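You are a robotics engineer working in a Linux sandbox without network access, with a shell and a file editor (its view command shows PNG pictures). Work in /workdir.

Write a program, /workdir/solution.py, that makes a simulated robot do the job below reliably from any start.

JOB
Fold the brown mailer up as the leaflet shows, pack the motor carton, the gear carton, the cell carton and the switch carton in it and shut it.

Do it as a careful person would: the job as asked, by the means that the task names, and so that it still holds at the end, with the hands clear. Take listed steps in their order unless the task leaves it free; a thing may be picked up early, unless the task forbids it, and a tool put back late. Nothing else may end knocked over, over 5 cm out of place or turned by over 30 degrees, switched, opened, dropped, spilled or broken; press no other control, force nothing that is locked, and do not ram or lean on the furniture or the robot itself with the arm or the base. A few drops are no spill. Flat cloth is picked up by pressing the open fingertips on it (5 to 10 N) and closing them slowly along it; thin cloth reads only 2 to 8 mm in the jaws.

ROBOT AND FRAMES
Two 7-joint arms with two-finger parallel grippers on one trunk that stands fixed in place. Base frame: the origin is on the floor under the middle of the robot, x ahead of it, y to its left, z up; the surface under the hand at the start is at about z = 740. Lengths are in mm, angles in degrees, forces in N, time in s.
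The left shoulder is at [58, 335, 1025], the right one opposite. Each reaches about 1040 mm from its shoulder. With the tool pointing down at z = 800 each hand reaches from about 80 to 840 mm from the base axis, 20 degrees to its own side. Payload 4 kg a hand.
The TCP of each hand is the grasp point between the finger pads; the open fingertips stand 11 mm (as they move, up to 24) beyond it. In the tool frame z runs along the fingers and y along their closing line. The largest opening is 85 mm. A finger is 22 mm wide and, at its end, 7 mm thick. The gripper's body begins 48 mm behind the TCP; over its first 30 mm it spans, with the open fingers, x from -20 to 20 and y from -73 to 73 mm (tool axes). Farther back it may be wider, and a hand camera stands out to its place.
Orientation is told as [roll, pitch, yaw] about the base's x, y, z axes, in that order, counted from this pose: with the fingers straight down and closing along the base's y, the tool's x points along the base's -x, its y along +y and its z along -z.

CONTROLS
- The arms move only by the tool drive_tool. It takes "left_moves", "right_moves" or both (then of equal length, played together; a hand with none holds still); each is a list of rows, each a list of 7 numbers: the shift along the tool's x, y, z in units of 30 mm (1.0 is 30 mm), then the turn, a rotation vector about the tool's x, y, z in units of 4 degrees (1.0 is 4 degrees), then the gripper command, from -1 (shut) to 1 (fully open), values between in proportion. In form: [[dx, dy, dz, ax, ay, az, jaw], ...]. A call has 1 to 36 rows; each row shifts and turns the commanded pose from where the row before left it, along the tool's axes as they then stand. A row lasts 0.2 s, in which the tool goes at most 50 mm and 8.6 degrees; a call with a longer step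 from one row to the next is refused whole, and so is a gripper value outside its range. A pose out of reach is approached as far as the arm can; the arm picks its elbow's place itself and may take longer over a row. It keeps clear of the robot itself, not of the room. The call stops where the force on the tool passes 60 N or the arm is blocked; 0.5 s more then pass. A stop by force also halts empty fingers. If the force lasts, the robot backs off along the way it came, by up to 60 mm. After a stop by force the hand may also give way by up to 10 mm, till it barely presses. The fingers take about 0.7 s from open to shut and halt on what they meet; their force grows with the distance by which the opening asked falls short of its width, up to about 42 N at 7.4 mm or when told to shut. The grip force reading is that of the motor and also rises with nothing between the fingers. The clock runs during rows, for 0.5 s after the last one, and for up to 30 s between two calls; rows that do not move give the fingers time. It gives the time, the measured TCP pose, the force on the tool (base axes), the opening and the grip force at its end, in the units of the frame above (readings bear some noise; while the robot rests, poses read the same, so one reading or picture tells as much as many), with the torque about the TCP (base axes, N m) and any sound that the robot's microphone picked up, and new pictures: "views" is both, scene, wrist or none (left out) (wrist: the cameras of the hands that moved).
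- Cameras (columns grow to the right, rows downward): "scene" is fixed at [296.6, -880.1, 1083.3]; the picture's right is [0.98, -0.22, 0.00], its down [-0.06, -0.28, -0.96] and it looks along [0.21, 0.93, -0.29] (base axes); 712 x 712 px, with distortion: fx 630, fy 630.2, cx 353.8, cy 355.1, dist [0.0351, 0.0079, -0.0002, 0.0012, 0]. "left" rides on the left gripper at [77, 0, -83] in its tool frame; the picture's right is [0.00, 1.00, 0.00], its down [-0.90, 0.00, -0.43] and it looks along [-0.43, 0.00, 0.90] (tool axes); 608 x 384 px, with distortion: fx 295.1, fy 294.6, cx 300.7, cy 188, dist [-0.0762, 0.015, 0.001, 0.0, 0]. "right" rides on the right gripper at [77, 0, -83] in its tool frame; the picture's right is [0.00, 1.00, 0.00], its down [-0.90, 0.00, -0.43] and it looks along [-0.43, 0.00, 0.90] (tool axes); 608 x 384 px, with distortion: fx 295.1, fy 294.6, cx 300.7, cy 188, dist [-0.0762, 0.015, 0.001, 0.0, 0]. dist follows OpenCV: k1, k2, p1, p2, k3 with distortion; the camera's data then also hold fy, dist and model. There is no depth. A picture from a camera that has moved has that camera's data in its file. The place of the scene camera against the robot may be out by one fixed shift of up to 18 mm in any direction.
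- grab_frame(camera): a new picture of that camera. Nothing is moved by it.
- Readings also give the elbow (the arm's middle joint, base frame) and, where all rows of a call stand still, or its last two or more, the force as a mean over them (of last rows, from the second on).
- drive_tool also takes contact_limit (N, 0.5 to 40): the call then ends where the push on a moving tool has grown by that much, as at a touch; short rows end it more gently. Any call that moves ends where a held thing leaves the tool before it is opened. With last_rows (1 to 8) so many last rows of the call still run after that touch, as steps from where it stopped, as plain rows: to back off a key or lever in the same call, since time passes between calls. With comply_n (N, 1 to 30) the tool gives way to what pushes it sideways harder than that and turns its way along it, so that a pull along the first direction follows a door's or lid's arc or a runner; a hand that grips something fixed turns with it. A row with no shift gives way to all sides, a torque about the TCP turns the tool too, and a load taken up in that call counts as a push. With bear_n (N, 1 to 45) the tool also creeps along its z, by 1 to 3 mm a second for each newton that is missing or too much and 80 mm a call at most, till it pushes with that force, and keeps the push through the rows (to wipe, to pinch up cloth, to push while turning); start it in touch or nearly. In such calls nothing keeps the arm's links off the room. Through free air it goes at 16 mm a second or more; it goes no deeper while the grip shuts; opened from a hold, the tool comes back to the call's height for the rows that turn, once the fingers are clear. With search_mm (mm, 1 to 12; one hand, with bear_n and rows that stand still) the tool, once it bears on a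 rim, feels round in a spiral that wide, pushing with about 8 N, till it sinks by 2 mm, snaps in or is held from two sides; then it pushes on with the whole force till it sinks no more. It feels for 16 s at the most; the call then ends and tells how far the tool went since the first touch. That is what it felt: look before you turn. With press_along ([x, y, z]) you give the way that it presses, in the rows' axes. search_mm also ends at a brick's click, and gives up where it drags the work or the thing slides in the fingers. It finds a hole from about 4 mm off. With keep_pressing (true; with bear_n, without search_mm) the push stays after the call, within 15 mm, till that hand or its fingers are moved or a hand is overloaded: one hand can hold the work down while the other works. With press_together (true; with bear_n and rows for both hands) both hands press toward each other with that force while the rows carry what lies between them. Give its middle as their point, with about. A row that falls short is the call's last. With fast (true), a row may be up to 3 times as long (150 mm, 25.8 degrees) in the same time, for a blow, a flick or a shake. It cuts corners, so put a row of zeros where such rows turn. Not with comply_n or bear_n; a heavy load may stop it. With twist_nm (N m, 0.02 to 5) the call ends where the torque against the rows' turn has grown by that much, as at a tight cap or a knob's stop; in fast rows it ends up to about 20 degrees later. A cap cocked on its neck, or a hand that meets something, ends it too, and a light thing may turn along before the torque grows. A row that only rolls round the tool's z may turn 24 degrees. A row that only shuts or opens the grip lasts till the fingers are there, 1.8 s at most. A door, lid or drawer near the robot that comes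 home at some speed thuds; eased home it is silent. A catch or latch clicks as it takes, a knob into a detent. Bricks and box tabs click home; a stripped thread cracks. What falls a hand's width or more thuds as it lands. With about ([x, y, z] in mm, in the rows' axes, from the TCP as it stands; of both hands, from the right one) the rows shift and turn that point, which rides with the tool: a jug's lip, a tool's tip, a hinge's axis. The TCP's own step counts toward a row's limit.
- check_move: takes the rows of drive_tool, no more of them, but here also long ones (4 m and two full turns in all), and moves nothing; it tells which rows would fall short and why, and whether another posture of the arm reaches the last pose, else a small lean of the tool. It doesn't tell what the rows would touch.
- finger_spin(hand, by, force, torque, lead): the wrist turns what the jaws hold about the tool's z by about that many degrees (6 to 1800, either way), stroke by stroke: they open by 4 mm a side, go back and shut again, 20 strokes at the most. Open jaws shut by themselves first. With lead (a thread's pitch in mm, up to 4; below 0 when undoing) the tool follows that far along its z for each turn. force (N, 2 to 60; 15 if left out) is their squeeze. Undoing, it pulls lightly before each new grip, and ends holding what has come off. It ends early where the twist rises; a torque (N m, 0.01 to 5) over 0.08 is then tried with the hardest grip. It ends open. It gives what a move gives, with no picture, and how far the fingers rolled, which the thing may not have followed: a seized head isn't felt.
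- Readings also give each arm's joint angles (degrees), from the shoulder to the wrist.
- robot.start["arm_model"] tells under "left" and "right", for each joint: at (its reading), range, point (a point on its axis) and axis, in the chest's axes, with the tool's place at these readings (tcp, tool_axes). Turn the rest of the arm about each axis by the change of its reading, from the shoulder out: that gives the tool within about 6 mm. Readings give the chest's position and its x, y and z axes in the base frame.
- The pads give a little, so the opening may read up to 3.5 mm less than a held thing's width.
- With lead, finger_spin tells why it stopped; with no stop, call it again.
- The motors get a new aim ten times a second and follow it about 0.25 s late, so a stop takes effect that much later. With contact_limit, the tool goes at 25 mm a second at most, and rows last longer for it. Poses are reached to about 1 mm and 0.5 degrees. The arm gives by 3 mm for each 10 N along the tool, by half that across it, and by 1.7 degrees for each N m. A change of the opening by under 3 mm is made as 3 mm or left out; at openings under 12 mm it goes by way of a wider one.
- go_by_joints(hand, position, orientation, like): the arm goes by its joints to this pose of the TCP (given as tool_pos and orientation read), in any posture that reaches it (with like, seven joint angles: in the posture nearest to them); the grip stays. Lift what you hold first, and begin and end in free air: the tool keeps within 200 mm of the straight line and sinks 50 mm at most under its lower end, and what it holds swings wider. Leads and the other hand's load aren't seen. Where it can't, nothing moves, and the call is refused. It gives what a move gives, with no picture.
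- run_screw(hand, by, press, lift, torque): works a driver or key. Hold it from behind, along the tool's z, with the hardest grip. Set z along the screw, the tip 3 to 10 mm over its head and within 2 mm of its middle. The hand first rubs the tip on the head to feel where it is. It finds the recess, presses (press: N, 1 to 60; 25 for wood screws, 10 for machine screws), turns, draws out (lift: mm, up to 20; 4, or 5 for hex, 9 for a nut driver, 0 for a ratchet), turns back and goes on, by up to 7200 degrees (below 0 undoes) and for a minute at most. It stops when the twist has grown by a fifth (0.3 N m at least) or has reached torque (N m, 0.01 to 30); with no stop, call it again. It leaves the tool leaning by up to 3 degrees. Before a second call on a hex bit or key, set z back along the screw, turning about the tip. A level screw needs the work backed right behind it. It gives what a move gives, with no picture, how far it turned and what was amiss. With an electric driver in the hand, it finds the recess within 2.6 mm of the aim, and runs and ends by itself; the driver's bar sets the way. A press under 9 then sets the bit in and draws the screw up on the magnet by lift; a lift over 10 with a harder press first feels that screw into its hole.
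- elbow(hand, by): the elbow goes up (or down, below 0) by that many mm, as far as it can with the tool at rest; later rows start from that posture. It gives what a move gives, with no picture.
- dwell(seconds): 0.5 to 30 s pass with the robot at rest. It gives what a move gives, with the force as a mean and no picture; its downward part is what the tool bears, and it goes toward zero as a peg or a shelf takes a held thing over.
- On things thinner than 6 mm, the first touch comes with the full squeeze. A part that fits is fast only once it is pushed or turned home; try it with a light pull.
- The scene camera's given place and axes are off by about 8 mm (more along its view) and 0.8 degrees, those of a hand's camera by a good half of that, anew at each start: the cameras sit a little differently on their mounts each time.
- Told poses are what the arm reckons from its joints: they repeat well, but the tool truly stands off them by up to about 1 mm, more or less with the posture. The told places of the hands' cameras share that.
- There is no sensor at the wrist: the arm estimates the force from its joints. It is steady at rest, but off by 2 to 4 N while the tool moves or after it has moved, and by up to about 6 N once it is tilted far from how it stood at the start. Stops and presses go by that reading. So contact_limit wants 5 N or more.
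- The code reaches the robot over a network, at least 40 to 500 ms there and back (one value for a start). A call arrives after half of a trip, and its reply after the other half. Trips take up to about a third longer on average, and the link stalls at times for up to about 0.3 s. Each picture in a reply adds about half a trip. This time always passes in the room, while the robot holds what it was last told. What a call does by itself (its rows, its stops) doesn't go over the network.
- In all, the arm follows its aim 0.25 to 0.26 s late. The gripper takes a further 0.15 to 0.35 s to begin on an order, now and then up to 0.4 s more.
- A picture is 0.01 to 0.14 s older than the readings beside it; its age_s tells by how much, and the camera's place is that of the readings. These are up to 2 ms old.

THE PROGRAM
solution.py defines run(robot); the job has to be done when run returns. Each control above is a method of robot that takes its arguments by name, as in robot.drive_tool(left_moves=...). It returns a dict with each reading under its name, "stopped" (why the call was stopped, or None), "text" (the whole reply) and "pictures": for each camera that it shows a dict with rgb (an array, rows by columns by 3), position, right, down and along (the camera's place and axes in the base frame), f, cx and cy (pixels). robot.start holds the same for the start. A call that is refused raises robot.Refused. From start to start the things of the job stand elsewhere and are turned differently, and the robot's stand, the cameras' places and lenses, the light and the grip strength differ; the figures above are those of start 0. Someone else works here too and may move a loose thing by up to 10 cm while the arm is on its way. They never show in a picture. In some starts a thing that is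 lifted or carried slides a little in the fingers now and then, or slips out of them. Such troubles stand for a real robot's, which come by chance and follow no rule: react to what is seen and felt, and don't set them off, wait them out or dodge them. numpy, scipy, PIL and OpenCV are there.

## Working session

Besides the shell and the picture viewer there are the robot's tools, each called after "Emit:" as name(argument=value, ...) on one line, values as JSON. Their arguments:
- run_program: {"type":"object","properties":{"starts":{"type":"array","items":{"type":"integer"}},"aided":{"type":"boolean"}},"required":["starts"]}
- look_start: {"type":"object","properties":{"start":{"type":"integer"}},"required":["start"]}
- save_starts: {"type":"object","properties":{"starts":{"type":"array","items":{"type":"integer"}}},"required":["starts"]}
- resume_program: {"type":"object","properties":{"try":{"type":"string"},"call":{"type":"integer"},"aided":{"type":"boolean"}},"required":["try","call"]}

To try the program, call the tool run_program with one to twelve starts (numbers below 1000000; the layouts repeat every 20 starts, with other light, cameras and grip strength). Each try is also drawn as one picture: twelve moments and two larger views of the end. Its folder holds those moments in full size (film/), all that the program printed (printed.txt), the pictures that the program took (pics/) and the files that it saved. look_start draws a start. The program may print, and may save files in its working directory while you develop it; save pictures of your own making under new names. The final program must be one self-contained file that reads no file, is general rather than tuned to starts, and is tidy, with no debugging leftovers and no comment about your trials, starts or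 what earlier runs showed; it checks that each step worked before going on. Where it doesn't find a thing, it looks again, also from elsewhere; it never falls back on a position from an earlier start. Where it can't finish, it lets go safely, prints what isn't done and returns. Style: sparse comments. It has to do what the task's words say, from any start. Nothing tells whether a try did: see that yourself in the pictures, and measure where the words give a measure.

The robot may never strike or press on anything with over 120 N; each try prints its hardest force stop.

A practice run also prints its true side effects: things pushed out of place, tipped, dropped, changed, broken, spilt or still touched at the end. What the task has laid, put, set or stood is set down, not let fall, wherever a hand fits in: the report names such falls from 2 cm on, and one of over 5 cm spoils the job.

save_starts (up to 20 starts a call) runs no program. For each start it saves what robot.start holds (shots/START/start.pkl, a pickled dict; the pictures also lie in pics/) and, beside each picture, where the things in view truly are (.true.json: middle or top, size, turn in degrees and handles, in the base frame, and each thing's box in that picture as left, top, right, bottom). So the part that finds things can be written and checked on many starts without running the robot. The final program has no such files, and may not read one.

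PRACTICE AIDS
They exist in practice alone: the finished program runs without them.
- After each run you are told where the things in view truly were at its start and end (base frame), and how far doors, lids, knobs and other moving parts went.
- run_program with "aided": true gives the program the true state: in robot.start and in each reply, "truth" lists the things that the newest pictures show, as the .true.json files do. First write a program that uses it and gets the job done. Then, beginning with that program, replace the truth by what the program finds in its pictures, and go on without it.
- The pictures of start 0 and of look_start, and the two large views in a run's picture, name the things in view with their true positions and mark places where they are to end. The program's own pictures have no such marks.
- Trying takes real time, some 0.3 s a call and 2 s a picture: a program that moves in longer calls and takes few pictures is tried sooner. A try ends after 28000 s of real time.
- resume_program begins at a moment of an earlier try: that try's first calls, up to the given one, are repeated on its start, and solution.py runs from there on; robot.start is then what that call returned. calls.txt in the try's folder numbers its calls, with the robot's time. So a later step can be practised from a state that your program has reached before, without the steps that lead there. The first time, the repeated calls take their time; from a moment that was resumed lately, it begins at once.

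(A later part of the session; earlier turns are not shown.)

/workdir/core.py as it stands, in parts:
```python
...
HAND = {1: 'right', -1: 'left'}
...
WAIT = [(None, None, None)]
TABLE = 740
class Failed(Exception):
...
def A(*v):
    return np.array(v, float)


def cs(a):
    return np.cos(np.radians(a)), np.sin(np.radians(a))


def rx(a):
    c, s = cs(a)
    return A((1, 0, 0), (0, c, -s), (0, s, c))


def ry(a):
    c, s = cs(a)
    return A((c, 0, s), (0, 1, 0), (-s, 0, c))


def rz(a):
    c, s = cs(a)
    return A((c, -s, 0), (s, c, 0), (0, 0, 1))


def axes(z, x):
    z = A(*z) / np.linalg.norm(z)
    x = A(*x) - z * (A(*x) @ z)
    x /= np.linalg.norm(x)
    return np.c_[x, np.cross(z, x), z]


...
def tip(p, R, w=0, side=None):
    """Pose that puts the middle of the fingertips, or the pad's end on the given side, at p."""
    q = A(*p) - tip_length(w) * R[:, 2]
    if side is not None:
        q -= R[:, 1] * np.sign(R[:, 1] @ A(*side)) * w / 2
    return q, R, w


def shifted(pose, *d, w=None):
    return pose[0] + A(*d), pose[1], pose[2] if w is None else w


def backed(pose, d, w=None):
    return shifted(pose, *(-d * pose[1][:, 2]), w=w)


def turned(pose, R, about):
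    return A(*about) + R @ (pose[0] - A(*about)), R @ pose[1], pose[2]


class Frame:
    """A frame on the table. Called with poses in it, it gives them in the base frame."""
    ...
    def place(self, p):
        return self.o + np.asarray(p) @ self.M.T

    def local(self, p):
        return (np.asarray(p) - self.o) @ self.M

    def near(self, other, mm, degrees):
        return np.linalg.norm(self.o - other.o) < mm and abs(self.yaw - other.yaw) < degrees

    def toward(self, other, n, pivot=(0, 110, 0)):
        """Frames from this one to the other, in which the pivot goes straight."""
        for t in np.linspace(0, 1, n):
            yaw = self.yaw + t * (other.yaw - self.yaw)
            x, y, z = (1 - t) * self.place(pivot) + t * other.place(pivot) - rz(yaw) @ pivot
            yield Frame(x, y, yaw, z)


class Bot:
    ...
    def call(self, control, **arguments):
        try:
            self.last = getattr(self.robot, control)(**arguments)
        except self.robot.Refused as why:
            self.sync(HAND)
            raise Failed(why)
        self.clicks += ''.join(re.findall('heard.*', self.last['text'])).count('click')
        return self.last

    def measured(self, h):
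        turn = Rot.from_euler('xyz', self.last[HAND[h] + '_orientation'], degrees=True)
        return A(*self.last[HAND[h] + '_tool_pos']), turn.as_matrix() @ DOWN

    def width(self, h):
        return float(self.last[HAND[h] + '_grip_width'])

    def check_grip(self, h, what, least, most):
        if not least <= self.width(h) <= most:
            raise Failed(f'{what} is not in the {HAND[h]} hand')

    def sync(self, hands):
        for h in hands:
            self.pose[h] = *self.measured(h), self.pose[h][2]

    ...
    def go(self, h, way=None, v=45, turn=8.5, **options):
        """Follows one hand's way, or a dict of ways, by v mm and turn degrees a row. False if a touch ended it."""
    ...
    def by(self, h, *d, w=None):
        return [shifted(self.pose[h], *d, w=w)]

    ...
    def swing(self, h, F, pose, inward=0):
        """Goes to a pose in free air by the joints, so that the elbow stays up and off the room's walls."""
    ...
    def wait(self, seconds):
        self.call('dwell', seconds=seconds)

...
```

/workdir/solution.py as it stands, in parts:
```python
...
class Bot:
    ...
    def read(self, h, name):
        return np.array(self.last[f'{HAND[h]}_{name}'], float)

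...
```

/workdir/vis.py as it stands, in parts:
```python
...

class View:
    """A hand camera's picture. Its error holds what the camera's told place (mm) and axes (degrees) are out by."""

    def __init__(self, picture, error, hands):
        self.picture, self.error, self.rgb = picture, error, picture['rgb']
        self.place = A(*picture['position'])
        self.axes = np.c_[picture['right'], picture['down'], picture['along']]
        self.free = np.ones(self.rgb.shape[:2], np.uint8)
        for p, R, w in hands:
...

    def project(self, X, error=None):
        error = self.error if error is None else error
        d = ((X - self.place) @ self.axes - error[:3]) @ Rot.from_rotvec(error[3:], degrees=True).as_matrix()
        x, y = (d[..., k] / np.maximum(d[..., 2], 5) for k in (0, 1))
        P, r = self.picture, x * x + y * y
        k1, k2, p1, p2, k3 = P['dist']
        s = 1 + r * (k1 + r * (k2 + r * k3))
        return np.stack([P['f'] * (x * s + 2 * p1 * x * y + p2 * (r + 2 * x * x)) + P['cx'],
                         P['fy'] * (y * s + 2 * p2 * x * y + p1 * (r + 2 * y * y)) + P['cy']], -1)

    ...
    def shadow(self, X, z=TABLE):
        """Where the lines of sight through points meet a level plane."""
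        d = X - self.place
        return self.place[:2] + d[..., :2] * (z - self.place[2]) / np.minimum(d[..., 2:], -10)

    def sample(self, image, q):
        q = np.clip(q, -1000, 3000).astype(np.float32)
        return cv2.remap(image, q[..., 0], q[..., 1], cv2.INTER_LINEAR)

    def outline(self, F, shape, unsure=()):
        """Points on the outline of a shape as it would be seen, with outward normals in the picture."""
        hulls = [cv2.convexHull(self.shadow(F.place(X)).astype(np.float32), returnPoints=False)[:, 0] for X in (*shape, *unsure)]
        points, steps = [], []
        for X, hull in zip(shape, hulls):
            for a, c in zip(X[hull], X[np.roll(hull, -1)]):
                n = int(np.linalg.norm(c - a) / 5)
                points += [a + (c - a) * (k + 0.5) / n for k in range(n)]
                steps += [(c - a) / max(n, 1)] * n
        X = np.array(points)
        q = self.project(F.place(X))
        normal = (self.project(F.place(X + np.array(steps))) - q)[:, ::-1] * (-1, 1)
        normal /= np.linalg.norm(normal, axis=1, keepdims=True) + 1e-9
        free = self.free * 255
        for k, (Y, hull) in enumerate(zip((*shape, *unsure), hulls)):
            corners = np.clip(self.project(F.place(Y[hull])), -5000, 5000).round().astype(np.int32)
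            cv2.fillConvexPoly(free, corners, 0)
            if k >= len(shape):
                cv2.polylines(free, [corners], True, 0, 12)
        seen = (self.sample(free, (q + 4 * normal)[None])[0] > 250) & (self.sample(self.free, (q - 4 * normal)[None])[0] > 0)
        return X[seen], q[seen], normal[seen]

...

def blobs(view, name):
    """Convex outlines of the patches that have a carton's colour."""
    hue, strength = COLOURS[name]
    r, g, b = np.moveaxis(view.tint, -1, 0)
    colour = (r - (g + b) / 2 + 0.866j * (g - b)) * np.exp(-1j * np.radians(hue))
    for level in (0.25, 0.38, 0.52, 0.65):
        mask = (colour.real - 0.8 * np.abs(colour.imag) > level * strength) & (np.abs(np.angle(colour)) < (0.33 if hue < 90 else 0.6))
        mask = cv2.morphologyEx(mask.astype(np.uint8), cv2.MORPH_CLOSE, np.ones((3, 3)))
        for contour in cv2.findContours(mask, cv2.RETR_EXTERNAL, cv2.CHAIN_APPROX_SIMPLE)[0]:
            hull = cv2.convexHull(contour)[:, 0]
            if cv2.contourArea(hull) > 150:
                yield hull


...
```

```bash
cd /workdir && python3 - <<'EOF'
s=open('core.py').read()
s=s.replace("self.last = getattr(self.robot, control)(**arguments)","self.last = {**self.last, **getattr(self.robot, control)(**arguments)}")
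open('core.py','w').write(s)
v=open('vis.py').read()
view=v[v.index('class View:'):v.index('    def outline(')]
view=view.replace("P, r = self.picture, x * x + y * y","P, r = self.picture, np.minimum(x * x + y * y, 3)")
carton=v[v.index('def blobs('):]
new='''

# Sight. A shape is a list of convex solids, each given by its corners.

CARTONS = dict(motor=(58, 36, 22), gear=(48, 36, 20), cell=(56, 32, 18), switch=(52, 34, 18))
COLOURS = dict(motor=(50, 1.0), gear=(128, 0.3), cell=(217, 0.44), switch=(5, 0.62))  # hue, strength
EAR = (85, 58.5), (139, 58.5), (139, 98), (112, 112), (85, 113)
WING = (77.2, 117), (100, 131), (115, 148), (127, 168), (127, 203), (77.2, 220)


def panel(outline, *folds):
    X = np.array([(u, v, z) for u, v in outline for z in (0, 2.8)], float)
    for R, u, v in folds:
        X = (X - (u, v, 1.4)) @ R.T + (u, v, 1.4)
    return X


def mirrored(*half):
    return [*half, *[(-u, v) for u, v in half]]


def panels(a):
    """The mailer's shape for these angles of its creases. Wall 1 is the back one, wall -1 the front one."""
    wall = {e: (rx(e * a['wall', e]), 0, e * 56.5) for e in (1, -1)}
    lid = (rx(a['lid']), 0, 114.7), wall[1]
    shape = [panel(mirrored((88.2, -56.5), (88.2, 56.5))),
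             panel(mirrored((77.2, 114.7), (77.2, 224.4)), *lid),
             panel(mirrored((73, 224.4), (73, 258), (68, 270), (56, 275.5)), (rx(a['tuck']), 0, 224.4), *lid)]
    shape += [panel(mirrored((85, e * 56.5), (85, e * 114.1 + 0.6)), wall[e]) for e in wall]
    for h in HAND:
        shape.append(panel([(h * u, v) for u, v in WING], (ry(-h * a['wing', h]), h * 77.2, 0), *lid))
        shape += [panel([(h * u, e * v) for u, v in EAR], (ry(-h * a['ear', e, h]), h * 85, 0), wall[e]) for e in wall]
        folds = []
        for crease, *ends in (('outer', (88.2, 58), (146.2, 58)), ('top', (146.2, 55.5), (153.1, 55.5)),
                              ('inner', (153.1, 55.5), (210, 52))):
            folds.insert(0, (ry(-h * a[crease, h]), h * ends[0][0], 0))
            shape.append(panel([(h * u, e * v) for u, v in ends for e in wall], *folds))
    return shape


def block(length, width, height):
    return np.array([(u, v, z) for u in (-length / 2, length / 2) for v in (-width / 2, width / 2) for z in (0, height)])


'''+view+'''    def cover(self, F, shape):
        """The picture's pixels that the shape would fill."""
        mask = np.zeros_like(self.free)
        for X in shape:
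            corners = np.clip(self.project(F.place(X)), -3000, 3000) * 8
            cv2.fillConvexPoly(mask, cv2.convexHull(corners.astype(np.int32)), 1, shift=3)
        return mask

    def edges(self, F, shape, reach):
        """Points on the shape's outline (as weights of its corners), the card's edges next to them, their normals,
        and how many points were in sight."""
        corners, first, rows = F.place(np.vstack(shape)), 0, []
        for X in shape:
            hull = first + cv2.convexHull(self.shadow(F.place(X)).astype(np.float32), returnPoints=False)[:, 0]
            first += len(X)
            for i, j in zip(hull, np.roll(hull, -1)):
                n = int(np.linalg.norm(corners[i] - corners[j]) / 5)
                rows += [(i, j, (k + 0.5) / n) for k in range(n)]
        i, j, t = (np.array(column) for column in zip(*rows))
        weights = np.eye(first)[i] * (1 - t[:, None]) + np.eye(first)[j] * t[:, None]
        q = self.project(weights @ corners)
        normal = (self.project(weights @ corners + 0.02 * (corners[j] - corners[i])) - q)[:, ::-1] * (-1, 1)
        normal /= np.linalg.norm(normal, axis=1, keepdims=True) + 1e-9
        seen = self.sample(self.free * (1 - self.cover(F, shape)) * 255, (q + 3 * normal)[None])[0] > 250
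        seen &= self.sample(self.free, (q - 4 * normal)[None])[0] > 0
        t = np.arange(-reach - 2.5, reach + 2.6, 0.25)
        profile = self.sample(self.brown, q[:, None] + t[:, None] * normal[:, None])
        fall = cv2.filter2D(profile, -1, np.r_[np.ones(10), 0, -np.ones(10)][None] / 10)[:, 10:-10]
        best = fall.argmax(1)
        found = seen & (fall.max(1) > 0.35) & (best > 0) & (best < fall.shape[1] - 1)
        return weights[found], (q + t[best + 10, None] * normal)[found], normal[found], seen.sum()


class Mailer:
    """What is known of the mailer: its frame, the angles of its creases, and which of them are loose."""

    def __init__(self, F):
        self.F, self.angles, self.loose = F, defaultdict(float), []

    def expect(self, angles, loose=True):
        self.angles.update(angles)
        self.loose = [key for key in self.loose if key not in angles] + list(angles) * loose

    def search(self, views, reach, turn, cell=5):
        """Takes the frame within reach in which the shape best covers the brown of the pictures."""
        F, shape, half, span = self.F, panels(self.angles), 75, int(reach / cell)
        grid = np.arange(-half - span, half + span + 1) * cell
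        X = np.stack(np.broadcast_arrays(F.o[0] + grid, F.o[1] + grid[:, None], TABLE), -1)
        maps, best = [view.sample((view.brown - 0.6) * view.free, view.project(X)) for view in views], -np.inf
        for yaw in F.yaw + np.arange(-turn, turn + 1, 4):
            score = 0
            for view, brown in zip(views, maps):
                mask = np.zeros((2 * half + 1,) * 2, np.float32)
                for Y in shape:
                    corners = (view.shadow(Frame(*F.o[:2], yaw).place(Y)) - F.o[:2]) / cell + half
                    cv2.fillConvexPoly(mask, cv2.convexHull((corners * 8).astype(np.int32)), 1, shift=3)
                score = score + cv2.matchTemplate(brown, 2 * mask - cv2.dilate(mask, np.ones((11, 11))), cv2.TM_CCORR)
            _, top, _, at = cv2.minMaxLoc(score)
            if top > best:
                best, self.F = top, Frame(*F.o[:2] + (A(*at) - span) * cell, yaw)

    def bend(self, views):
        """Turns one loose crease after the other to where the shape best covers the brown."""
        gains = [(view.brown - 0.5) * view.free for view in views]

        def score(key, by):
            angles = self.angles.copy()
            angles[key] += by
            shape = panels(angles)
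            return sum(gain[view.cover(self.F, shape) > 0].sum() for view, gain in zip(views, gains)) - 3 * abs(by)

        for turns in ((0, -80, -60, -45, -30, -20, -10, 10, 20, 35), (0, -10, -5, 5, 10)):
            for key in self.loose:
                self.angles[key] += max((by for by in turns if -20 < self.angles[key] + by < 125 or not by),
                                        key=lambda by: score(key, by))

    def fit(self, views, calibrate=False):
        """Draws the shape's outline onto the card's edges; gives the share of it that agrees."""
        errors, n = list({id(view.error): view.error for view in views}.values()) * calibrate, 4 + len(self.loose)
        spread = np.r_[30, 30, 10, 1, [6] * len(self.loose), [4, 4, 4, 0.5, 0.5, 0.5] * len(errors)]
        prior = np.r_[self.F.o[:2], self.F.yaw, 0, [self.angles[key] for key in self.loose], np.zeros(6 * len(errors))]
        x = np.concatenate([prior[:n], *errors])

        def gaps(x):
            self.F = Frame(*x[:3])
            self.angles.update(zip(self.loose, x[4:n]))
            for k, error in enumerate(errors):
                error[:] = x[n + 6 * k:][:6]
            corners = self.F.place(np.vstack(panels(self.angles)))
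            return np.concatenate([((view.project(weights @ corners) - q) * normal).sum(1) + x[3]
                                   for view, (weights, q, normal, _) in zip(views, found)])

        for reach in (12, 8, 4, 3):
            found = [view.edges(self.F, panels(self.angles), reach) for view in views]
            x = least_squares(lambda x: np.r_[np.arcsinh(gaps(x) * 3 / reach) * reach / 3, (x - prior) / spread],
                              x, x_scale=spread, max_nfev=8).x
            agree = (np.abs(gaps(x)) < 1.5).sum() / max(sum(row[-1] for row in found), 40)
        return agree

    def see(self, views):
        """Finds the mailer near where it was, or else farther off. False if the pictures don't bear it out."""
        F, angles = self.F, self.angles.copy()
        for reach in (0, 140):
            if reach:
                self.search(views, reach, 40)
            self.bend(views)
            if self.fit(views) > 0.6:
                return True
            self.F, self.angles = F, angles.copy()
        return False


'''+carton
new=new.replace('''    def project(self, X, error=None):
        error = self.error if error is None else error
        d = ((X - self.place) @ self.axes - error[:3]) @ Rot.from_rotvec(error[3:], degrees=True).as_matrix()''','''    def project(self, X):
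        d = ((X - self.place) @ self.axes - self.error[:3]) @ Rot.from_rotvec(self.error[3:], degrees=True).as_matrix()''')
open('vis.py','w').write(new)
EOF
cat > st.py <<'EOF'


# Poses and looks

HINGE, LID, TUCK = A(0, 56.5, 1.4), A(0, 56.5, 59.6), A(0, 56.5, 169.3)
FRONT, BACK = ('wall', -1), ('wall', 1)


def ray(a):
    return A(0, -cs(a)[0], cs(a)[1])


def slope(a):
    return ray(90 - a)


def wall_tool(h, phi, lean=0):
    """Fingers along a front wall that stands at phi, camera to the middle."""
    return rx(90 - phi) @ ry(h * lean) @ axes((0, 0, -1), (-h, 0, 0))


def side_tool(h, tilt, ahead=0):
    """Camera to the front, wrist leaning to the hand's own side and swung to the front."""
    return rz(-h * ahead) @ ry(h * tilt) @ axes((0, 0, -1), (0, -1, 0))


def parked(h):
    return A(310 * h, -20, 320), wall_tool(h, 90), 0


def park(b, *hands):
    for h in hands:
        b.swing(h, b.home, parked(h))


def lookout(R, aim, far=400):
    return A(*aim) - R @ A(77 - 0.23 * far, 0, 0.97 * far - 83), R, 0


def side_views(b, F, hands=HAND, far=400):
    """Parked hands lean in for a picture each of what lies at F."""
    E = Frame(*F.o[:2], -90)
    b.go({h: E(lookout(wall_tool(h, 90, 30), (20 * h, 10, 30), far)) for h in hands})
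    views = [b.view(h) for h in hands]
    b.go({h: b.home(parked(h)) for h in hands})
    return views


def front_views(b, F):
    for h in HAND:
        b.swing(h, Frame(*F.o[:2], -90), lookout(side_tool(h, 0), (120 * h, 0, 0), 430), 6)
    views = [b.view(h) for h in HAND]
    park(b, *HAND)
    return views


def look(b, m):
    if not (m.see(side_views(b, m.F)) or m.see(front_views(b, b.home)) or m.see(side_views(b, b.home, far=480))):
        raise Failed('the mailer is not found in the shape it should have')


def seek(b, names):
    """Rough frames of these cartons."""
    found = {}
    for u, v in ((0, 0), (0, 130), (0, -110), (-170, 0), (60, 0)):
        b.go({h: b.home(shifted(parked(h), u * h, v, 0)) for h in HAND})
        for view in [b.view(h) for h in HAND]:
            for name in names:
                C, misfit = find_carton(view, name)
                if misfit < found.get(name, (None, 3))[1]:
                    found[name] = C, misfit
        if len(found) == len(names):
            b.go({h: b.home(parked(h)) for h in HAND})
            return {name: C for name, (C, _) in found.items()}
    raise Failed('not found: the carton of the ' + ', '.join(set(names) - set(found)))


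def survey(b):
    """Chooses the place of work between the trays, finds the blank, and learns the cameras' errors from it."""
    park(b, *HAND)
    cartons = seek(b, CARTONS)
    ys = sorted(C.o[1] for C in cartons.values())
    b.home = Frame(490, np.clip(sum(max(zip(ys, ys[1:]), key=np.diff)) / 2, -160, 160), -90)
    m = Mailer(b.home)
    for _ in range(3):
        views = side_views(b, m.F) + front_views(b, m.F)
        m.F = b.home
        m.search(views, 260, 180)
        if m.fit(views, calibrate=True) > 0.7:
            return m, cartons
        m.F = b.home
        for error in b.camera_error.values():
            error[:] = 0
    raise Failed('the blank is not found')


def press(b, F, h, P, *drag, force=25):
    b.go(h, F(shifted(P, 0, 0, 40), P))
    b.go(h, WAIT * 2 + F(*[shifted(P, u, v, 0) for u, v in drag]) + WAIT,
         bear_n=force, press_along=(-P[1][2]).tolist(), keep_pressing=True)


def on_front(h, phi, w=0, lean=10):
    return tip(A(h * 58, -56.5, 1.4) + 26 * ray(phi), wall_tool(h, phi, lean), w)


def hold_front(b, F, h, phi):
    P = on_front(h, phi, 45 if phi == 90 else 60)
    b.swing(h, F, backed(P, 110), -5)
    b.go(h, F(backed(P, 55)))
    b.go(h, F(P, on_front(h, phi)) + WAIT * 3, v=20)
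    b.check_grip(h, 'the front wall', 1.5, 5)


def leave_front(b, F, h, phi):
    P = on_front(h, phi, 30 if phi == 90 else 50)
    b.go(h, F(on_front(h, phi), P) + WAIT * 2 + F(backed(P, 50), shifted(backed(P, 70), 130 * h, -10, 60)))


# Front and back wall

def on_arc(h, a, phi, sink=0, w=0):
    """Holding the front wall at phi while the floor stands at a about the back crease."""
    return shifted(on_front(h, phi, w, 0), *(A(0, 113, 0) + (113 - sink) * ray(a)))


def presser(h, back):
    return tip((30 * h, 98, 9), ry(20 * h) @ rx(-back) @ axes((0, 0, -1), (0, 1, 0)))


def lift_front(b, m, h):
    """The other hand bears on the back wall; hand h lifts the front edge by friction and pinches the front wall."""
    def edge(a, r, z=0):
        return tip(HINGE + A(h * 32, 0, z) + r * ray(a), wall_tool(h, 85), 60, (0, -1, 0))

    B = presser(-h, 4)
    for _ in range(3):
        F = m.F
        b.go({h: F(edge(0, 178, 130)), -h: F(shifted(B, -60 * h, 0, 150))})
        if not m.see([b.view(g) for g in HAND]):
            raise Failed('the blank is no longer under the hands')
        if m.F.near(F, 8, 3):
            break
    F = m.F
    b.go({h: F(edge(0, 178, 30)), -h: F(shifted(B, 0, 0, 40))})
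    press(b, F, -h, B, (0, -6))
    m.expect({FRONT: 25, BACK: 0})
    b.go(h, F(edge(0, 178, 5), edge(0, 178, -3.2)) + WAIT + F(edge(0, 163, -3.2)) + WAIT, v=9)
    b.go(h, F(*[edge(a, 163 + a / 40, -1) for a in (2, 6, 12, 20, 30, 40, 50, 60, 70, 78)]), v=31)
    P = on_arc(h, 32, 68, w=85)
    b.go(h, F(edge(76, 190), backed(P, 60)))
    b.go(h, F(P, on_arc(h, 32, 68)) + WAIT * 2, v=20)
    b.check_grip(h, 'the front wall', 1.5, 5)
    b.go(-h, b.by(-h, 0, 0, 30) + b.by(-h, 0, 0, 100) + b.home(parked(-h)))


def crease_walls(b, m):
    """Carries the blank by its front wall, folds the floor over the back crease and lays it down at home."""
    h = 1 if m.F.yaw > -130 else -1
    lift_front(b, m, h)
    yaw, B, held = -90 - 35 * h, presser(-h, 15), on_arc(h, 32, 68)
    x, y, _ = A(np.clip(m.F.place((0, 60, 0))[0] - 20, 400, 450), b.home.o[1], 0) - rz(yaw) @ A(0, 45, 0)
    G = Frame(x, y, yaw)

    def arc(*rows):
        return [on_arc(h, *row) for row in rows]

    b.go(h, [E(shifted(held, 0, 0, 40))[0] for E in m.F.toward(G, 7)] + G(held), v=30, turn=6)
    m.F = G
    b.check_grip(h, 'the front wall', 1.5, 5)
    b.go(-h, G(shifted(B, -60 * h, 0, 150)))
    press(b, G, -h, B)
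    b.go(h, G(*arc((48, 72), (60, 76), (70, 80, 1), (78, 87, 2), (86, 95, 3))))
    b.go(-h, G(shifted(B, 0, 10, 20), shifted(B, -110 * h, 10, 170)))
    b.go(h, G(*arc((95, 98, 3), (105, 102, 3), (115, 107, 3), (125, 112, 2), (135, 117, 1), (146, 122))))
    m.expect({FRONT: 65, BACK: 72, 'lid': 0})
    park(b, -h)
    b.wait(2)
    b.go(h, G(*arc((130, 112), (115, 100, -2), (100, 90, -6), (82, 82, -14)))
         + [E(on_arc(h, 82, 82, -14))[0] for E in G.toward(b.home, 3)]
         + b.home(*arc((70, 80, -4), (55, 78), (40, 78), (25, 80), (12, 84), (0, 90), (0, 108))))
    m.F = b.home
    b.check_grip(h, 'the front wall', 1.5, 5)
    b.wait(4)
    leave_front(b, b.home, h, 76)
    park(b, h)


# Ears and side walls

def ear_path(h, e):
    way = []
    for t in np.linspace(0, 145, 9):
        c, s = cs(t)
        n, R = A(h * s, e * c, 0), side_tool(h, 45, 8 + 17 * t / 145 if e > 0 else 0)
        reach = max(-n @ R @ (x, y, z) for x in (-11, 11) for y, z in ((-7, 0), (7, 0), (-13, -6), (13, -6)))
        way.append(tip(A(85 * h, 56.5 * e, 24) + 36 * A(h * c, -e * s, 0) + (1.4 + reach) * n, R))
    return way


def fold_ears(b, F, h):
    P, Q = ear_path(h, 1), ear_path(h, -1)
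    b.swing(h, F, shifted(P[0], 70 * h, 10, 130), 6)
    b.go(h, F(shifted(P[0], 55 * h, 16, 20), shifted(P[0], 35 * h, 16, 0), shifted(P[0], 0, 14, 0)))
    b.go(h, F(*P) + WAIT * 3, v=15)
    b.go(h, F(shifted(P[-1], 25 * h, -5, 10), shifted(P[-1], 75 * h, -25, 45),
              shifted(Q[0], 35 * h, -14, 45), shifted(Q[0], 0, -12, 0)))
    b.go(h, F(*Q) + WAIT * 3, v=15)
    b.go(h, F(shifted(Q[-1], 25 * h, 5, 10), shifted(Q[-1], 75 * h, 5, 50), shifted(Q[-1], 130 * h, 20, 105)))


def under_side(h, *rows):
    return [tip((h * u, 0, z), side_tool(h, tilt), w, (-h, 0, 0)) for u, z, tilt, w in rows]


def crease_side(b, m, h):
    """Hand h folds its side's ears in, gets under the side while the other tips the box, and creases it."""
    F, hold = m.F, on_front(-h, 80)

    def tipped(a):
        return turned(hold, ry(-a * h), (-88 * h, 0, 0))

    hold_front(b, F, -h, 76)
    b.go(-h, F(on_front(-h, 93)))
    m.expect({('ear', 1, h): 75, ('ear', -1, h): 80})
    fold_ears(b, F, h)
    m.expect({('outer', h): 42})
    b.go({-h: F(hold, tipped(17)), h: F(*under_side(h, (230, 130, 45, 0)))})
    b.go(h, F(*under_side(h, (226, 32, 45, 0), (211, 22, 45, 0), (196, 22, 45, 0))))
    b.go({-h: F(tipped(9), shifted(hold, 0, 0, -1)), h: F(*under_side(h, (196, 22, 45, 0), (176, 36, 51, 0)))}, turn=3)
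    b.go(h, F(*under_side(h, (152, 57, 55, 0), (130, 70, 56, 0), (106, 74, 58, 0), (81, 72, 59, 0))) + WAIT * 18, v=12)
    b.go(h, F(*under_side(h, (130, 68, 56, 0), (165, 52, 55, 0), (215, 57, 50, 0), (235, 140, 45, 0))))
    leave_front(b, F, -h, 76)
    park(b, *HAND)


def on_side(h, u=85, z=22, w=0):
    return tip((h * u, 10, z), axes((0, *cs(-55)), (0, 1, 0)), w)


def leave_side(b, F, h, P):
    b.go(h, F(P) + WAIT * 2 + F(shifted(P, 0, -25, 75), shifted(P, 70 * h, -50, 130)))


def square(b, F, h):
    """Hand h drags the back wall upright by its ear and bears on both ears; the other clamps the far ears' tips."""
    hold_front(b, F, -h, 76)
    b.go(-h, F(on_front(-h, 93)))
    P = tip((92 * h, 21, 66), wall_tool(h, 90, 6), 64)
    b.swing(h, F, shifted(P, 40 * h, -20, 100), -5)
    b.go(h, F(shifted(P, 0, -8, 40)))
    press(b, F, h, P, (-4 * h, -8), (-7 * h, -17), (-7 * h, -27), (-7 * h, -23), force=14)
    P = on_front(-h, 93, 50)
    b.go(-h, F(P) + WAIT * 2 + F(shifted(backed(P, 45), 0, -10, 0), shifted(backed(P, 80), -60 * h, -20, 30)))
    P = on_side(-h, 88, w=34)
    b.swing(-h, F, shifted(P, -30 * h, -50, 130), -5)
    b.go(-h, F(shifted(P, 0, -25, 70), P))
    b.go(-h, F(on_side(-h, w=20), on_side(-h)) + WAIT * 3, v=5)
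    b.go(h, b.by(h, 0, 0, 20) + b.by(h, *F.M @ (60 * h, -30, 100)))
    b.check_grip(-h, 'the pair of ears', 1.5, 7)


def roll(b, m, h):
    """Raises the outer wall, rolls the inner one over the ears between the open jaws, and snaps its tabs home."""
    def over(tilt, w, u=92, z=30):
        return tip((h * u, 0, z), side_tool(h, tilt), w, (h, 0, 0))

    def deep(z, tilt, w):
        return tip(A(h * 90, 0, z + 36) + 36 * side_tool(h, tilt)[:, 2], side_tool(h, tilt), w, (h, 0, 0))

    F = m.F
    m.expect({('outer', h): 90, ('top', h): 86, ('inner', h): 94})
    b.swing(h, F, under_side(h, (225, 150, 45, 0))[0], 6)
    b.go(h, F(*under_side(h, (225, 60, 50, 0), (205, 42, 51, 0), (176, 40, 51, 0))))
    b.go(h, F(*under_side(h, (152, 57, 55, 0), (130, 72, 56, 22), (110, 80, 58, 42), (88, 82, 59, 50))) + WAIT, v=10)
    b.go(h, F(over(58, 50), over(47, 50), over(38, 46), over(30, 42), over(22, 37), over(12, 33), over(2, 27),
              over(-2, 31, 91, 14)), v=10, turn=4)
    b.go(h, F(deep(15, 1, 23), deep(17, 2, 15)) + WAIT * 2, v=2)
    b.go(h, F(deep(15, -5, 15), deep(13, -8, 15), deep(12, -11, 15), deep(11, -14, 15), deep(11, -16, 15)), turn=0.8)
    P = tip((h * 84.7, 0, 16), side_tool(h, 0), 40)
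    b.go(h, F(deep(12, -10, 30), P, shifted(P, 0, 0, 65)))
    P = tip((h * 84.7, 0, 67), side_tool(h, 0))
    b.go(h, F(shifted(P, 0, 0, 15)) + WAIT * 2)
    press(b, F, h, P, force=20)
    b.go(h, F(shifted(P, 0, 0, 20), shifted(P, 90 * h, -30, 110)))


def lock_first(b, m, h):
    F = m.F
    square(b, F, h)
    m.expect({FRONT: 89, BACK: 89, ('ear', 1, h): 90, ('ear', -1, h): 90})
    roll(b, m, h)
    leave_side(b, F, -h, on_side(-h, 87, w=28))
    park(b, *HAND)


def lock_second(b, m, h):
    F, P = m.F, on_side(-h, 84.7, 17, 45)
    b.swing(-h, F, shifted(P, -30 * h, -50, 120), -5)
    b.go(-h, F(shifted(P, 0, -25, 60), P, on_side(-h, 84.7, 17)) + WAIT * 2, v=20)
    b.check_grip(-h, 'the finished side', 7, 12)
    m.expect({('ear', 1, h): 90, ('ear', -1, h): 90})
    roll(b, m, h)
    leave_side(b, F, -h, on_side(-h, 84.7, 17, 40))
    park(b, *HAND)


# Cartons

SLOTS = dict(motor=(-22, 21, -32), gear=(22, 24, 32), cell=(0, -27, 0), switch=(0, 22, 0))  # set down at, pushed by


def grip_frame(C, h, across):
    """The carton's frame, turned so that the jaws close along its x and the wrist stays in its range."""
    limit = np.degrees(np.arctan2(C.o[1] + 335 * h, C.o[0] - 58)) - 90 - 15 * h
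    return Frame(*C.o[:2], limit - h * (h * (limit - C.yaw - 90 * across) % 180), C.o[2])


def pack(b, m, name, C):
    h, across = 1 if C.o[1] < b.home.o[1] else -1, name != 'cell'
    (u, v, push), w, R = SLOTS[name], CARTONS[name][across], rx(20 * across) @ side_tool(h, 0)

    def grasp(x, y, z, opening=0):
        return shifted(tip((0, 2 * across, 7 + across), R, w), x, y, z, w=opening)

    K = grip_frame(C, h, across)
    b.swing(h, K, grasp(0, 0, 120), 6)
    for z in (120, 40, 40, 40):
        b.go(h, K(grasp(0, 0, z, w + 26)))
        C, misfit = find_carton(b.view(h), name)
        if misfit > 3:
            raise Failed(f'the {name} carton is no longer under the hand')
        K, before = Frame(*C.o[:2], K.yaw + (C.yaw + 90 * across - K.yaw + 90) % 180 - 90, C.o[2]), K
        if z < 100 and K.near(before, 5, 5):
            break
    b.go(h, K(grasp(0, 0, 35, w + 26)))
    if not b.go(h, K(grasp(0, 0, 0, w + 26)), contact_limit=10):
        raise Failed(f'the fingers touched something at the {name} carton')
    b.go(h, K(grasp(0, 0, 0)) + WAIT * 4)
    b.check_grip(h, f'the {name} carton', w - 4, w + 3)
    side = Frame(*m.F.place((220 * h, -10, 0))[:2], m.F.yaw)
    b.go(h, K(grasp(0, 0, 45)) + [E(grasp(0, 0, 45))[0] for E in K.toward(side, 5, (0, 0, 0))], v=35)
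    b.check_grip(h, f'the {name} carton', w - 4, w + 3)
    b.view(h)
    if not m.see(side_views(b, m.F, [-h])):
        raise Failed('the box is not found')
    F = m.F
    b.go(h, F(grasp(200 * h, -10, 85), grasp(u, -10, 85), grasp(u, v, 75)), v=35)
    b.check_grip(h, f'the {name} carton', w - 4, w + 3)
    b.view(h)
    b.go(h, F(grasp(u, v, 2)), contact_limit=10)
    if F.local(b.measured(h)[0] - grasp(0, 0, 0)[0] @ F.M.T)[2] > 10:
        raise Failed(f'the {name} carton does not go down')
    b.go(h, F(grasp(u, v, 2.5, w + 5)) + WAIT * 4 + F(grasp(u, v, 26, w + 5)), v=12)
    if push:
        def behind(gap, z):
            return tip((u - np.sign(push) * (w / 2 + 13 + gap), v + 2, z), R)

        b.go(h, F(behind(5, 42)) + WAIT * 2 + F(behind(5, 11)), v=15)
        b.go(h, F(behind(-abs(push), 11), behind(3 - abs(push), 14)), v=7)
    b.go(h, b.by(h, 0, 0, 40) + F(grasp(u / 2, 0, 125)))
    b.view(h)
    b.go(h, F(grasp(260 * h, -20, 150)))
    park(b, h)


# Lid

def on_wing(h, a, w=0):
    return turned(tip((106 * h, 56.5, 128), wall_tool(h, 90, 25), w), rz(-h * a), (77.2 * h, 56.5, 0))


def take_wing(b, F, h):
    P = on_wing(h, 0, 50)
    b.swing(h, F, shifted(backed(P, 100), 0, -10, 0), -5)
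    b.go(h, F(backed(P, 60), P, on_wing(h, 0)) + WAIT * 3, v=20)
    b.check_grip(h, 'the wing', 1.5, 5)


def crease_tuck(b, m):
    def bent(a, w=0):
        return turned(shifted(P, 0, 0, 0, w=w), rx(a), TUCK)

    F, P = m.F, tip((48, 56.5, 194), wall_tool(1, 90, 86) @ rz(180))
    b.swing(1, F, shifted(backed(P, 90), 0, 0, 20), -5)
    b.go(1, F(backed(P, 55, 50), backed(P, 0, 50), P) + WAIT * 3, v=20)
    b.check_grip(1, 'the tuck flap', 1.5, 5)
    m.expect({'tuck': 30})
    b.go(1, F(*[bent(a) for a in range(15, 91, 15)]) + WAIT * 5, turn=6)
    P, Q = P, bent(40, 30)
    b.go(1, F(bent(65), bent(42), Q) + WAIT * 2 + F(backed(Q, 60), shifted(backed(Q, 100), 0, 20, 30)), turn=6)


def crease_flaps(b, m):
    """Bends the tuck flap while the front wall is held, then each wing while the other one is held."""
    F = m.F
    hold_front(b, F, -1, 90)
    crease_tuck(b, m)
    take_wing(b, F, 1)
    leave_front(b, F, -1, 90)
    take_wing(b, F, -1)
    for h in HAND:
        m.expect({('wing', h): 60})
        b.go(h, F(*[on_wing(h, a) for a in range(15, 121, 15)]) + WAIT * 7, turn=6)
        b.go(h, F(*[on_wing(h, a) for a in (100, 80, 60)]))
    for h in HAND:
        P = on_wing(h, 60, 26)
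        b.go(h, F(P) + WAIT * 2 + F(backed(P, 60), shifted(backed(P, 70), 90 * h, 20, 10)), v=25)
    park(b, *HAND)


def astride(h, lid, out, r, off=0):
    """Open jaws over the edge between the lid and a wing: the inner fingertip bears on the lid, r from its crease."""
    lead = min(45, 82 - lid)
    p = LID + r * slope(lid) + (1.4 + 11 * cs(lead)[1] + off) * slope(lid - 90) + A(h * (52.6 + out), 0, 0)
    return tip(p, rx(lid + lead - 90) @ side_tool(h, 42) @ rz(180), 35, (-h, 0, 0))


def wings_in(b, m):
    """Both hands squeeze the wings in at their roots and lower the lid till the side walls hold them."""
    def both(*rows):
        return {h: F(*[astride(h, *row) for row in rows]) for h in HAND}

    F = m.F
    for h in HAND:
        b.swing(h, F, shifted(astride(h, 15, 70, 100, 50), 0, 0, 50), 6)
    b.go(both((0, 50, 100, 12), (0, 16, 100, 4)))
    b.go(both((0, 8, 99, 2), (0, -6, 98, 1), (0, -6, 95)), v=4)
    m.expect({'lid': 46, ('wing', 1): 88, ('wing', -1): 88})
    b.go(both((10, -6, 94), (20, -6, 94), (33, -6, 94), (42, -6, 93), (50, -5, 91), (60, -1, 91), (70, 1, 92)), v=8)
    b.wait(6)
    b.go(both((66, 3, 94), (55, 6, 94), (45, 10, 94), (45, 70, 94, 50)), v=12)
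    b.go({h: b.by(h, *F.M @ (60 * h, 0, 60)) for h in HAND})
    park(b, *HAND)


def tuck_in(b, m):
    """The left hand backs the box; the right one curls the tuck flap behind the front wall and presses the lid home."""
    def fork(lid, tuck, r, tilt):
        p = LID + 109.7 * slope(lid) + r * slope(lid + tuck) + 1.4 * slope(lid + tuck - 90)
        return tip(p, wall_tool(1, 90 - tilt) @ rz(180), 45, (0, -1, 0))

    F, B, P = m.F, tip((0, 65.5, 42), rx(-20) @ wall_tool(-1, 90, 25) @ rz(180)), fork(50, 25, 34, 5)
    b.swing(-1, F, shifted(B, -40, 30, 110), 6)
    b.go(-1, F(shifted(B, 0, 22, 40), shifted(B, 0, 15, 0), B), v=25)
    b.swing(1, F, shifted(P, 0, 0, 80), -5)
    b.go(1, F(shifted(P, 0, 0, 30)))
    m.expect({'lid': 89, 'tuck': 91})
    b.go(1, F(*[fork(*row) for row in ((52, 30, 34, 5), (54, 45, 33, 5), (54, 60, 33, 6), (54, 80, 32, 8), (54, 100, 31, 10),
                                       (54, 116, 30, 12), (59, 116, 28, 12), (64, 116, 26, 12), (68, 112, 23, 12),
                                       (73, 105, 19, 12))]), v=6)
    b.go(1, b.by(1, *F.M @ (0, -10, 10)) + b.by(1, 0, 0, 60))
    P = tip((0, -35, 58), wall_tool(1, 90) @ rz(180))
    b.go(1, F(shifted(P, 0, 0, 75), shifted(P, 0, 0, 45)) + WAIT * 2)
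    b.go(1, F(P), contact_limit=20)
    b.wait(4)
    b.go({1: b.by(1, 0, 0, 60) + b.by(1, *F.M @ (120, 0, 130)), -1: F(shifted(B, 0, 15, 0), shifted(B, -90, 30, 130))})
    park(b, *HAND)


# The job

def withdraw(b):
    """Lets go with both hands and parks them."""
    b.sync(HAND)
    b.go({h: b.by(h, 0, 0, 0, w=min(b.width(h) + 20, 85)) + WAIT * 3 + [backed(b.pose[h], 50, min(b.width(h) + 20, 85))]
          for h in HAND}, v=20)
    b.go({h: b.by(h, 0, 0, max(TABLE + 260 - b.pose[h][0][2], 0)) for h in HAND})
    park(b, *HAND)


def step(b, m, what, action, *arguments, done, tries=2):
    """Repeats an action till the look after it shows it done."""
    for _ in range(tries):
        try:
            action(b, m, *arguments)
        except Failed as why:
            print(f'{what}: {why}')
            withdraw(b)
        look(b, m)
        if done(m.angles):
            return
    raise Failed(what)


def run(robot):
    b = Bot(robot)
    try:
        m, cartons = survey(b)
        step(b, m, 'raising the front and back walls', crease_walls, done=lambda a: a[FRONT] > 40 and a[BACK] > 55)
        for h in (-1, 1):
            step(b, m, 'folding the ears and a side', crease_side, h, done=lambda a: a['outer', h] > 20)
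        for h, lock in ((1, lock_first), (-1, lock_second)):
            step(b, m, 'locking a side', lock, h, done=lambda a: a['outer', h] > 83)
            m.expect({('outer', h): 90, ('top', h): 86, ('inner', h): 94, FRONT: 89.5, BACK: 89.5,
                      ('ear', 1, h): 90, ('ear', -1, h): 90}, loose=False)
        for name in CARTONS:
            step(b, m, f'packing the {name} carton', pack, name, cartons[name], done=lambda a: True)
        step(b, m, 'bending the flaps', crease_flaps, done=lambda a: min(a['wing', 1], a['wing', -1]) > 40)
        step(b, m, 'putting the wings in', wings_in, done=lambda a: a['lid'] > 35)
        step(b, m, 'shutting the lid', tuck_in, done=lambda a: a['lid'] > 83)
    except Failed as why:
        print('Not done:', why)
EOF
sed -i 's/    P, Q = P, bent(40, 30)/    Q = bent(40, 30)/' st.py
cat > dev.py <<'EOF'


# ---- dev only ----
import pickle, sys, time
np.set_printoptions(precision=1, suppress=True, linewidth=200)
USE_TRUTH, TRIES, STOP_AFTER = True, 1, None
T, DEV = {}, dict(calls=0, n=0, stage='survey', fresh=set())
NAMES = {FRONT: 'front wall', BACK: 'back wall', 'lid': 'lid', 'tuck': 'tuck flap'}
for _h, _s in HAND.items():
    NAMES.update({('wing', _h): _s + ' lid wing', ('ear', 1, _h): _s + ' back ear', ('ear', -1, _h): _s + ' front ear', ('outer', _h): _s + ' outer wall', ('top', _h): _s + ' wall top', ('inner', _h): _s + ' inner wall'})
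def short(k): return ''.join(w[0] for w in NAMES[k].split())
def things(r):
    t = r.get('truth')
    return {x['name'].replace('brown mailer ', ''): x for x in (t['things'] if isinstance(t, dict) else t or [])}
def where():
    f = sys._getframe(2)
    while f.f_code.co_name in ('call', 'send', 'go', 'swing', 'view', '_view', 'wait', 'press', '<listcomp>', 'park', 'side_views'): f = f.f_back
    return '%s:%d' % (f.f_code.co_name, f.f_lineno)
_call, _oview, _see, _fit, _step, _find = Bot.call, Bot.view, Mailer.see, Mailer.fit, step, find_carton
def _ncall(b, control, **k):
    DEV['calls'] += 1; DEV['b'] = b
    b.last = {k_: v for k_, v in b.last.items() if k_ != 'truth'}
    r = _call(b, control, **k); T.update(things(r))
    heard = re.findall('heard.*', r['text'])
    if heard: print('  SOUND', DEV['calls'], where(), heard)
    if r['stopped'] and 'left the tool' not in r['stopped']: print('  STOP', DEV['calls'], where(), r['stopped'][:80])
    DEV.setdefault('log', []).append((DEV['calls'], where(), r['clock'], r['stopped'], {h: (b.measured(h)[0], b.pose[h][0], r[HAND[h] + '_ft_force'], b.width(h), r[HAND[h] + '_joint angles'], r[HAND[h] + '_elbow']) for h in HAND}))
    return r
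Bot.call = _ncall
def _view(b, h):
    v = _oview(b, h); DEV['n'] += 1; v.truth = things(b.last); v.name = 'v%03d' % DEV['n']
    pickle.dump(dict(picture={k: x for k, x in v.picture.items() if k != 'rgb'}, h=h, hands=[(*b.measured(g), b.width(g)) for g in HAND], truth=v.truth, stage=DEV['stage'], at=where(), call=DEV['calls'], error=v.error.copy()), open(v.name + '.pkl', 'wb'))
    cv2.imwrite(v.name + '.png', v.rgb[..., ::-1])
    return v
Bot.view = _view
def _nfit(m, views, calibrate=False):
    DEV['agree'] = _fit(m, views, calibrate)
    if calibrate: report(m, views, None)
    return DEV['agree']
Mailer.fit = _nfit
def report(m, views, before):
    t = {k: x for v in views for k, x in v.truth.items()}; M = t.get('brown mailer'); out = ''
    pickle.dump(dict(views=[v.name for v in views], before=before, stage=DEV['stage']), open('s%s.pkl' % views[0].name[1:], 'wb'))
    if M:
        yaw = m.F.yaw + (M['yaw'] - m.F.yaw + 180) % 360 - 180
        out = 'err %s %.1f tilt %s' % (m.F.o[:2] - M['centre'][:2], m.F.yaw - yaw, M.get('tilt'))
    print(' ', views[0].name, '%.0f %.0f %.1f' % (*m.F.o[:2], m.F.yaw), 'ag %.2f' % DEV['agree'], out, ' '.join('%s=%.0f' % (short(k), m.angles[k]) + ('/%.0f' % t[NAMES[k]]['now'] if NAMES[k] in t else '') for k in m.loose))
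    if M and USE_TRUTH and (DEV['agree'] < 0.6 or not m.F.near(Frame(*M['centre'][:2], yaw), 2.5, 1.5)):
        print('   (truth used)'); m.F = Frame(*M['centre'][:2], yaw)
    if M and USE_TRUTH and before:
        m.angles.update({k: t[NAMES[k]]['now'] for k in m.loose if NAMES[k] in t}); return True
def _nsee(m, views):
    before = (m.F.o, m.F.yaw, dict(m.angles), list(m.loose))
    ok = _see(m, views)
    return report(m, views, before) or ok
Mailer.see = _nsee
def find_carton(view, name, *a, **k):
    C, misfit = _find(view, name, *a, **k); t = getattr(view, 'truth', {}).get(name + ' carton')
    if C and (misfit < 3 or t) and DEV['stage'] != 'survey':
        print(' ', view.name, name, C.o[:2].round(), 'mf %.1f' % misfit, *([C.o[:2] - t['centre'][:2], round((C.yaw - t['yaw'] + 90) % 180 - 90)] if t else []))
    return C, misfit
class Enough(Exception): pass
def step(b, m, what, action, *arguments, done, tries=2):
    DEV['k'] = DEV.get('k', 0) + 1
    if DEV['k'] < RESUME.get('k', 0): return
    if DEV['k'] == RESUME.get('k'):
        m.F, m.angles, m.loose = Frame(*RESUME['F']), defaultdict(float, RESUME['angles']), RESUME['loose']
    DEV['stage'] = action.__name__ + ''.join(str(a) for a in arguments[:1])
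    pickle.dump(dict(k=DEV['k'], call=DEV['calls'], F=(*map(float, m.F.o[:2]), float(m.F.yaw)), angles={k: float(v) for k, v in m.angles.items()}, loose=m.loose, home=float(b.home.o[1]), errors={h: e.tolist() for h, e in b.camera_error.items()},
                     cartons={k: (*map(float, C.o[:2]), float(C.yaw), 744) for k, C in DEV['cartons'].items()}, arm={k: b.robot.start[k] for k in ('arm_model', 'chest position')}), open('state%02d.pkl' % DEV['k'], 'wb'))
    print('#%d' % DEV['k'], DEV['stage'], 'call', DEV['calls'], 't', b.last['clock'])
    _step(b, m, what, action, *arguments, done=done, tries=TRIES or tries)
    if action.__name__ == 'pack' and T: print('  ', *['%s %s %d' % (k, m.F.local(T[k + ' carton']['centre']).round(), T[k + ' carton']['yaw']) for k in CARTONS if k + ' carton' in T and np.abs(m.F.local(T[k + ' carton']['centre'])).max() < 150])
    if DEV['k'] == STOP_AFTER: raise Enough
_survey, _run, RESUME = survey, run, {}
def survey(b):
    if RESUME:
        b.home = Frame(490, RESUME['home'], -90); DEV['calls'] = RESUME['call']; DEV['n'] = 500
        for h in HAND: b.camera_error[h][:] = RESUME['errors'][h]
        out = Mailer(Frame(*RESUME['F'])), {k: Frame(*v) for k, v in RESUME['cartons'].items()}
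    else:
        out = _survey(b); print('  home', b.home.o[1].round(), *b.camera_error.values())
    DEV['cartons'] = out[1]
    return out
def run(robot):
    for k, v in RESUME.get('arm', {}).items(): robot.start.setdefault(k, v)
    try: _run(robot)
    except Enough: pass
    finally:
        print('end t', DEV['b'].last['clock'], 'calls', DEV['calls'], 'clicks', DEV['b'].clicks); pickle.dump(DEV['log'], open('log.pkl', 'wb'))
EOF
cat > mk.sh <<'EOF'
#!/bin/bash
# mk.sh [python statements appended to the dev build]   |   mk.sh final
cd /workdir
if [ "$1" = final ]; then cat core.py vis.py st.py > solution.py; else cat core.py vis.py st.py dev.py > solution.py; for s in "$@"; do echo "$s" >> solution.py; done; fi
python3 -m py_compile solution.py
EOF
cat > res.sh <<'EOF'
#!/bin/bash
# res.sh RUNDIR K [statements] : build that resumes at step K of that run; prints the call number
cd /workdir; d=$1; k=$2; shift; shift
S=$(python3 -c "
import pickle,sys
s=pickle.load(open('runs/$d/state%02d.pkl'%$k,'rb')); print('RESUME =',s); print('call',s['call'],file=sys.stderr)")
./mk.sh "$S" "$@"
EOF
chmod +x res.sh; ./mk.sh
```

```text
(no output)
```

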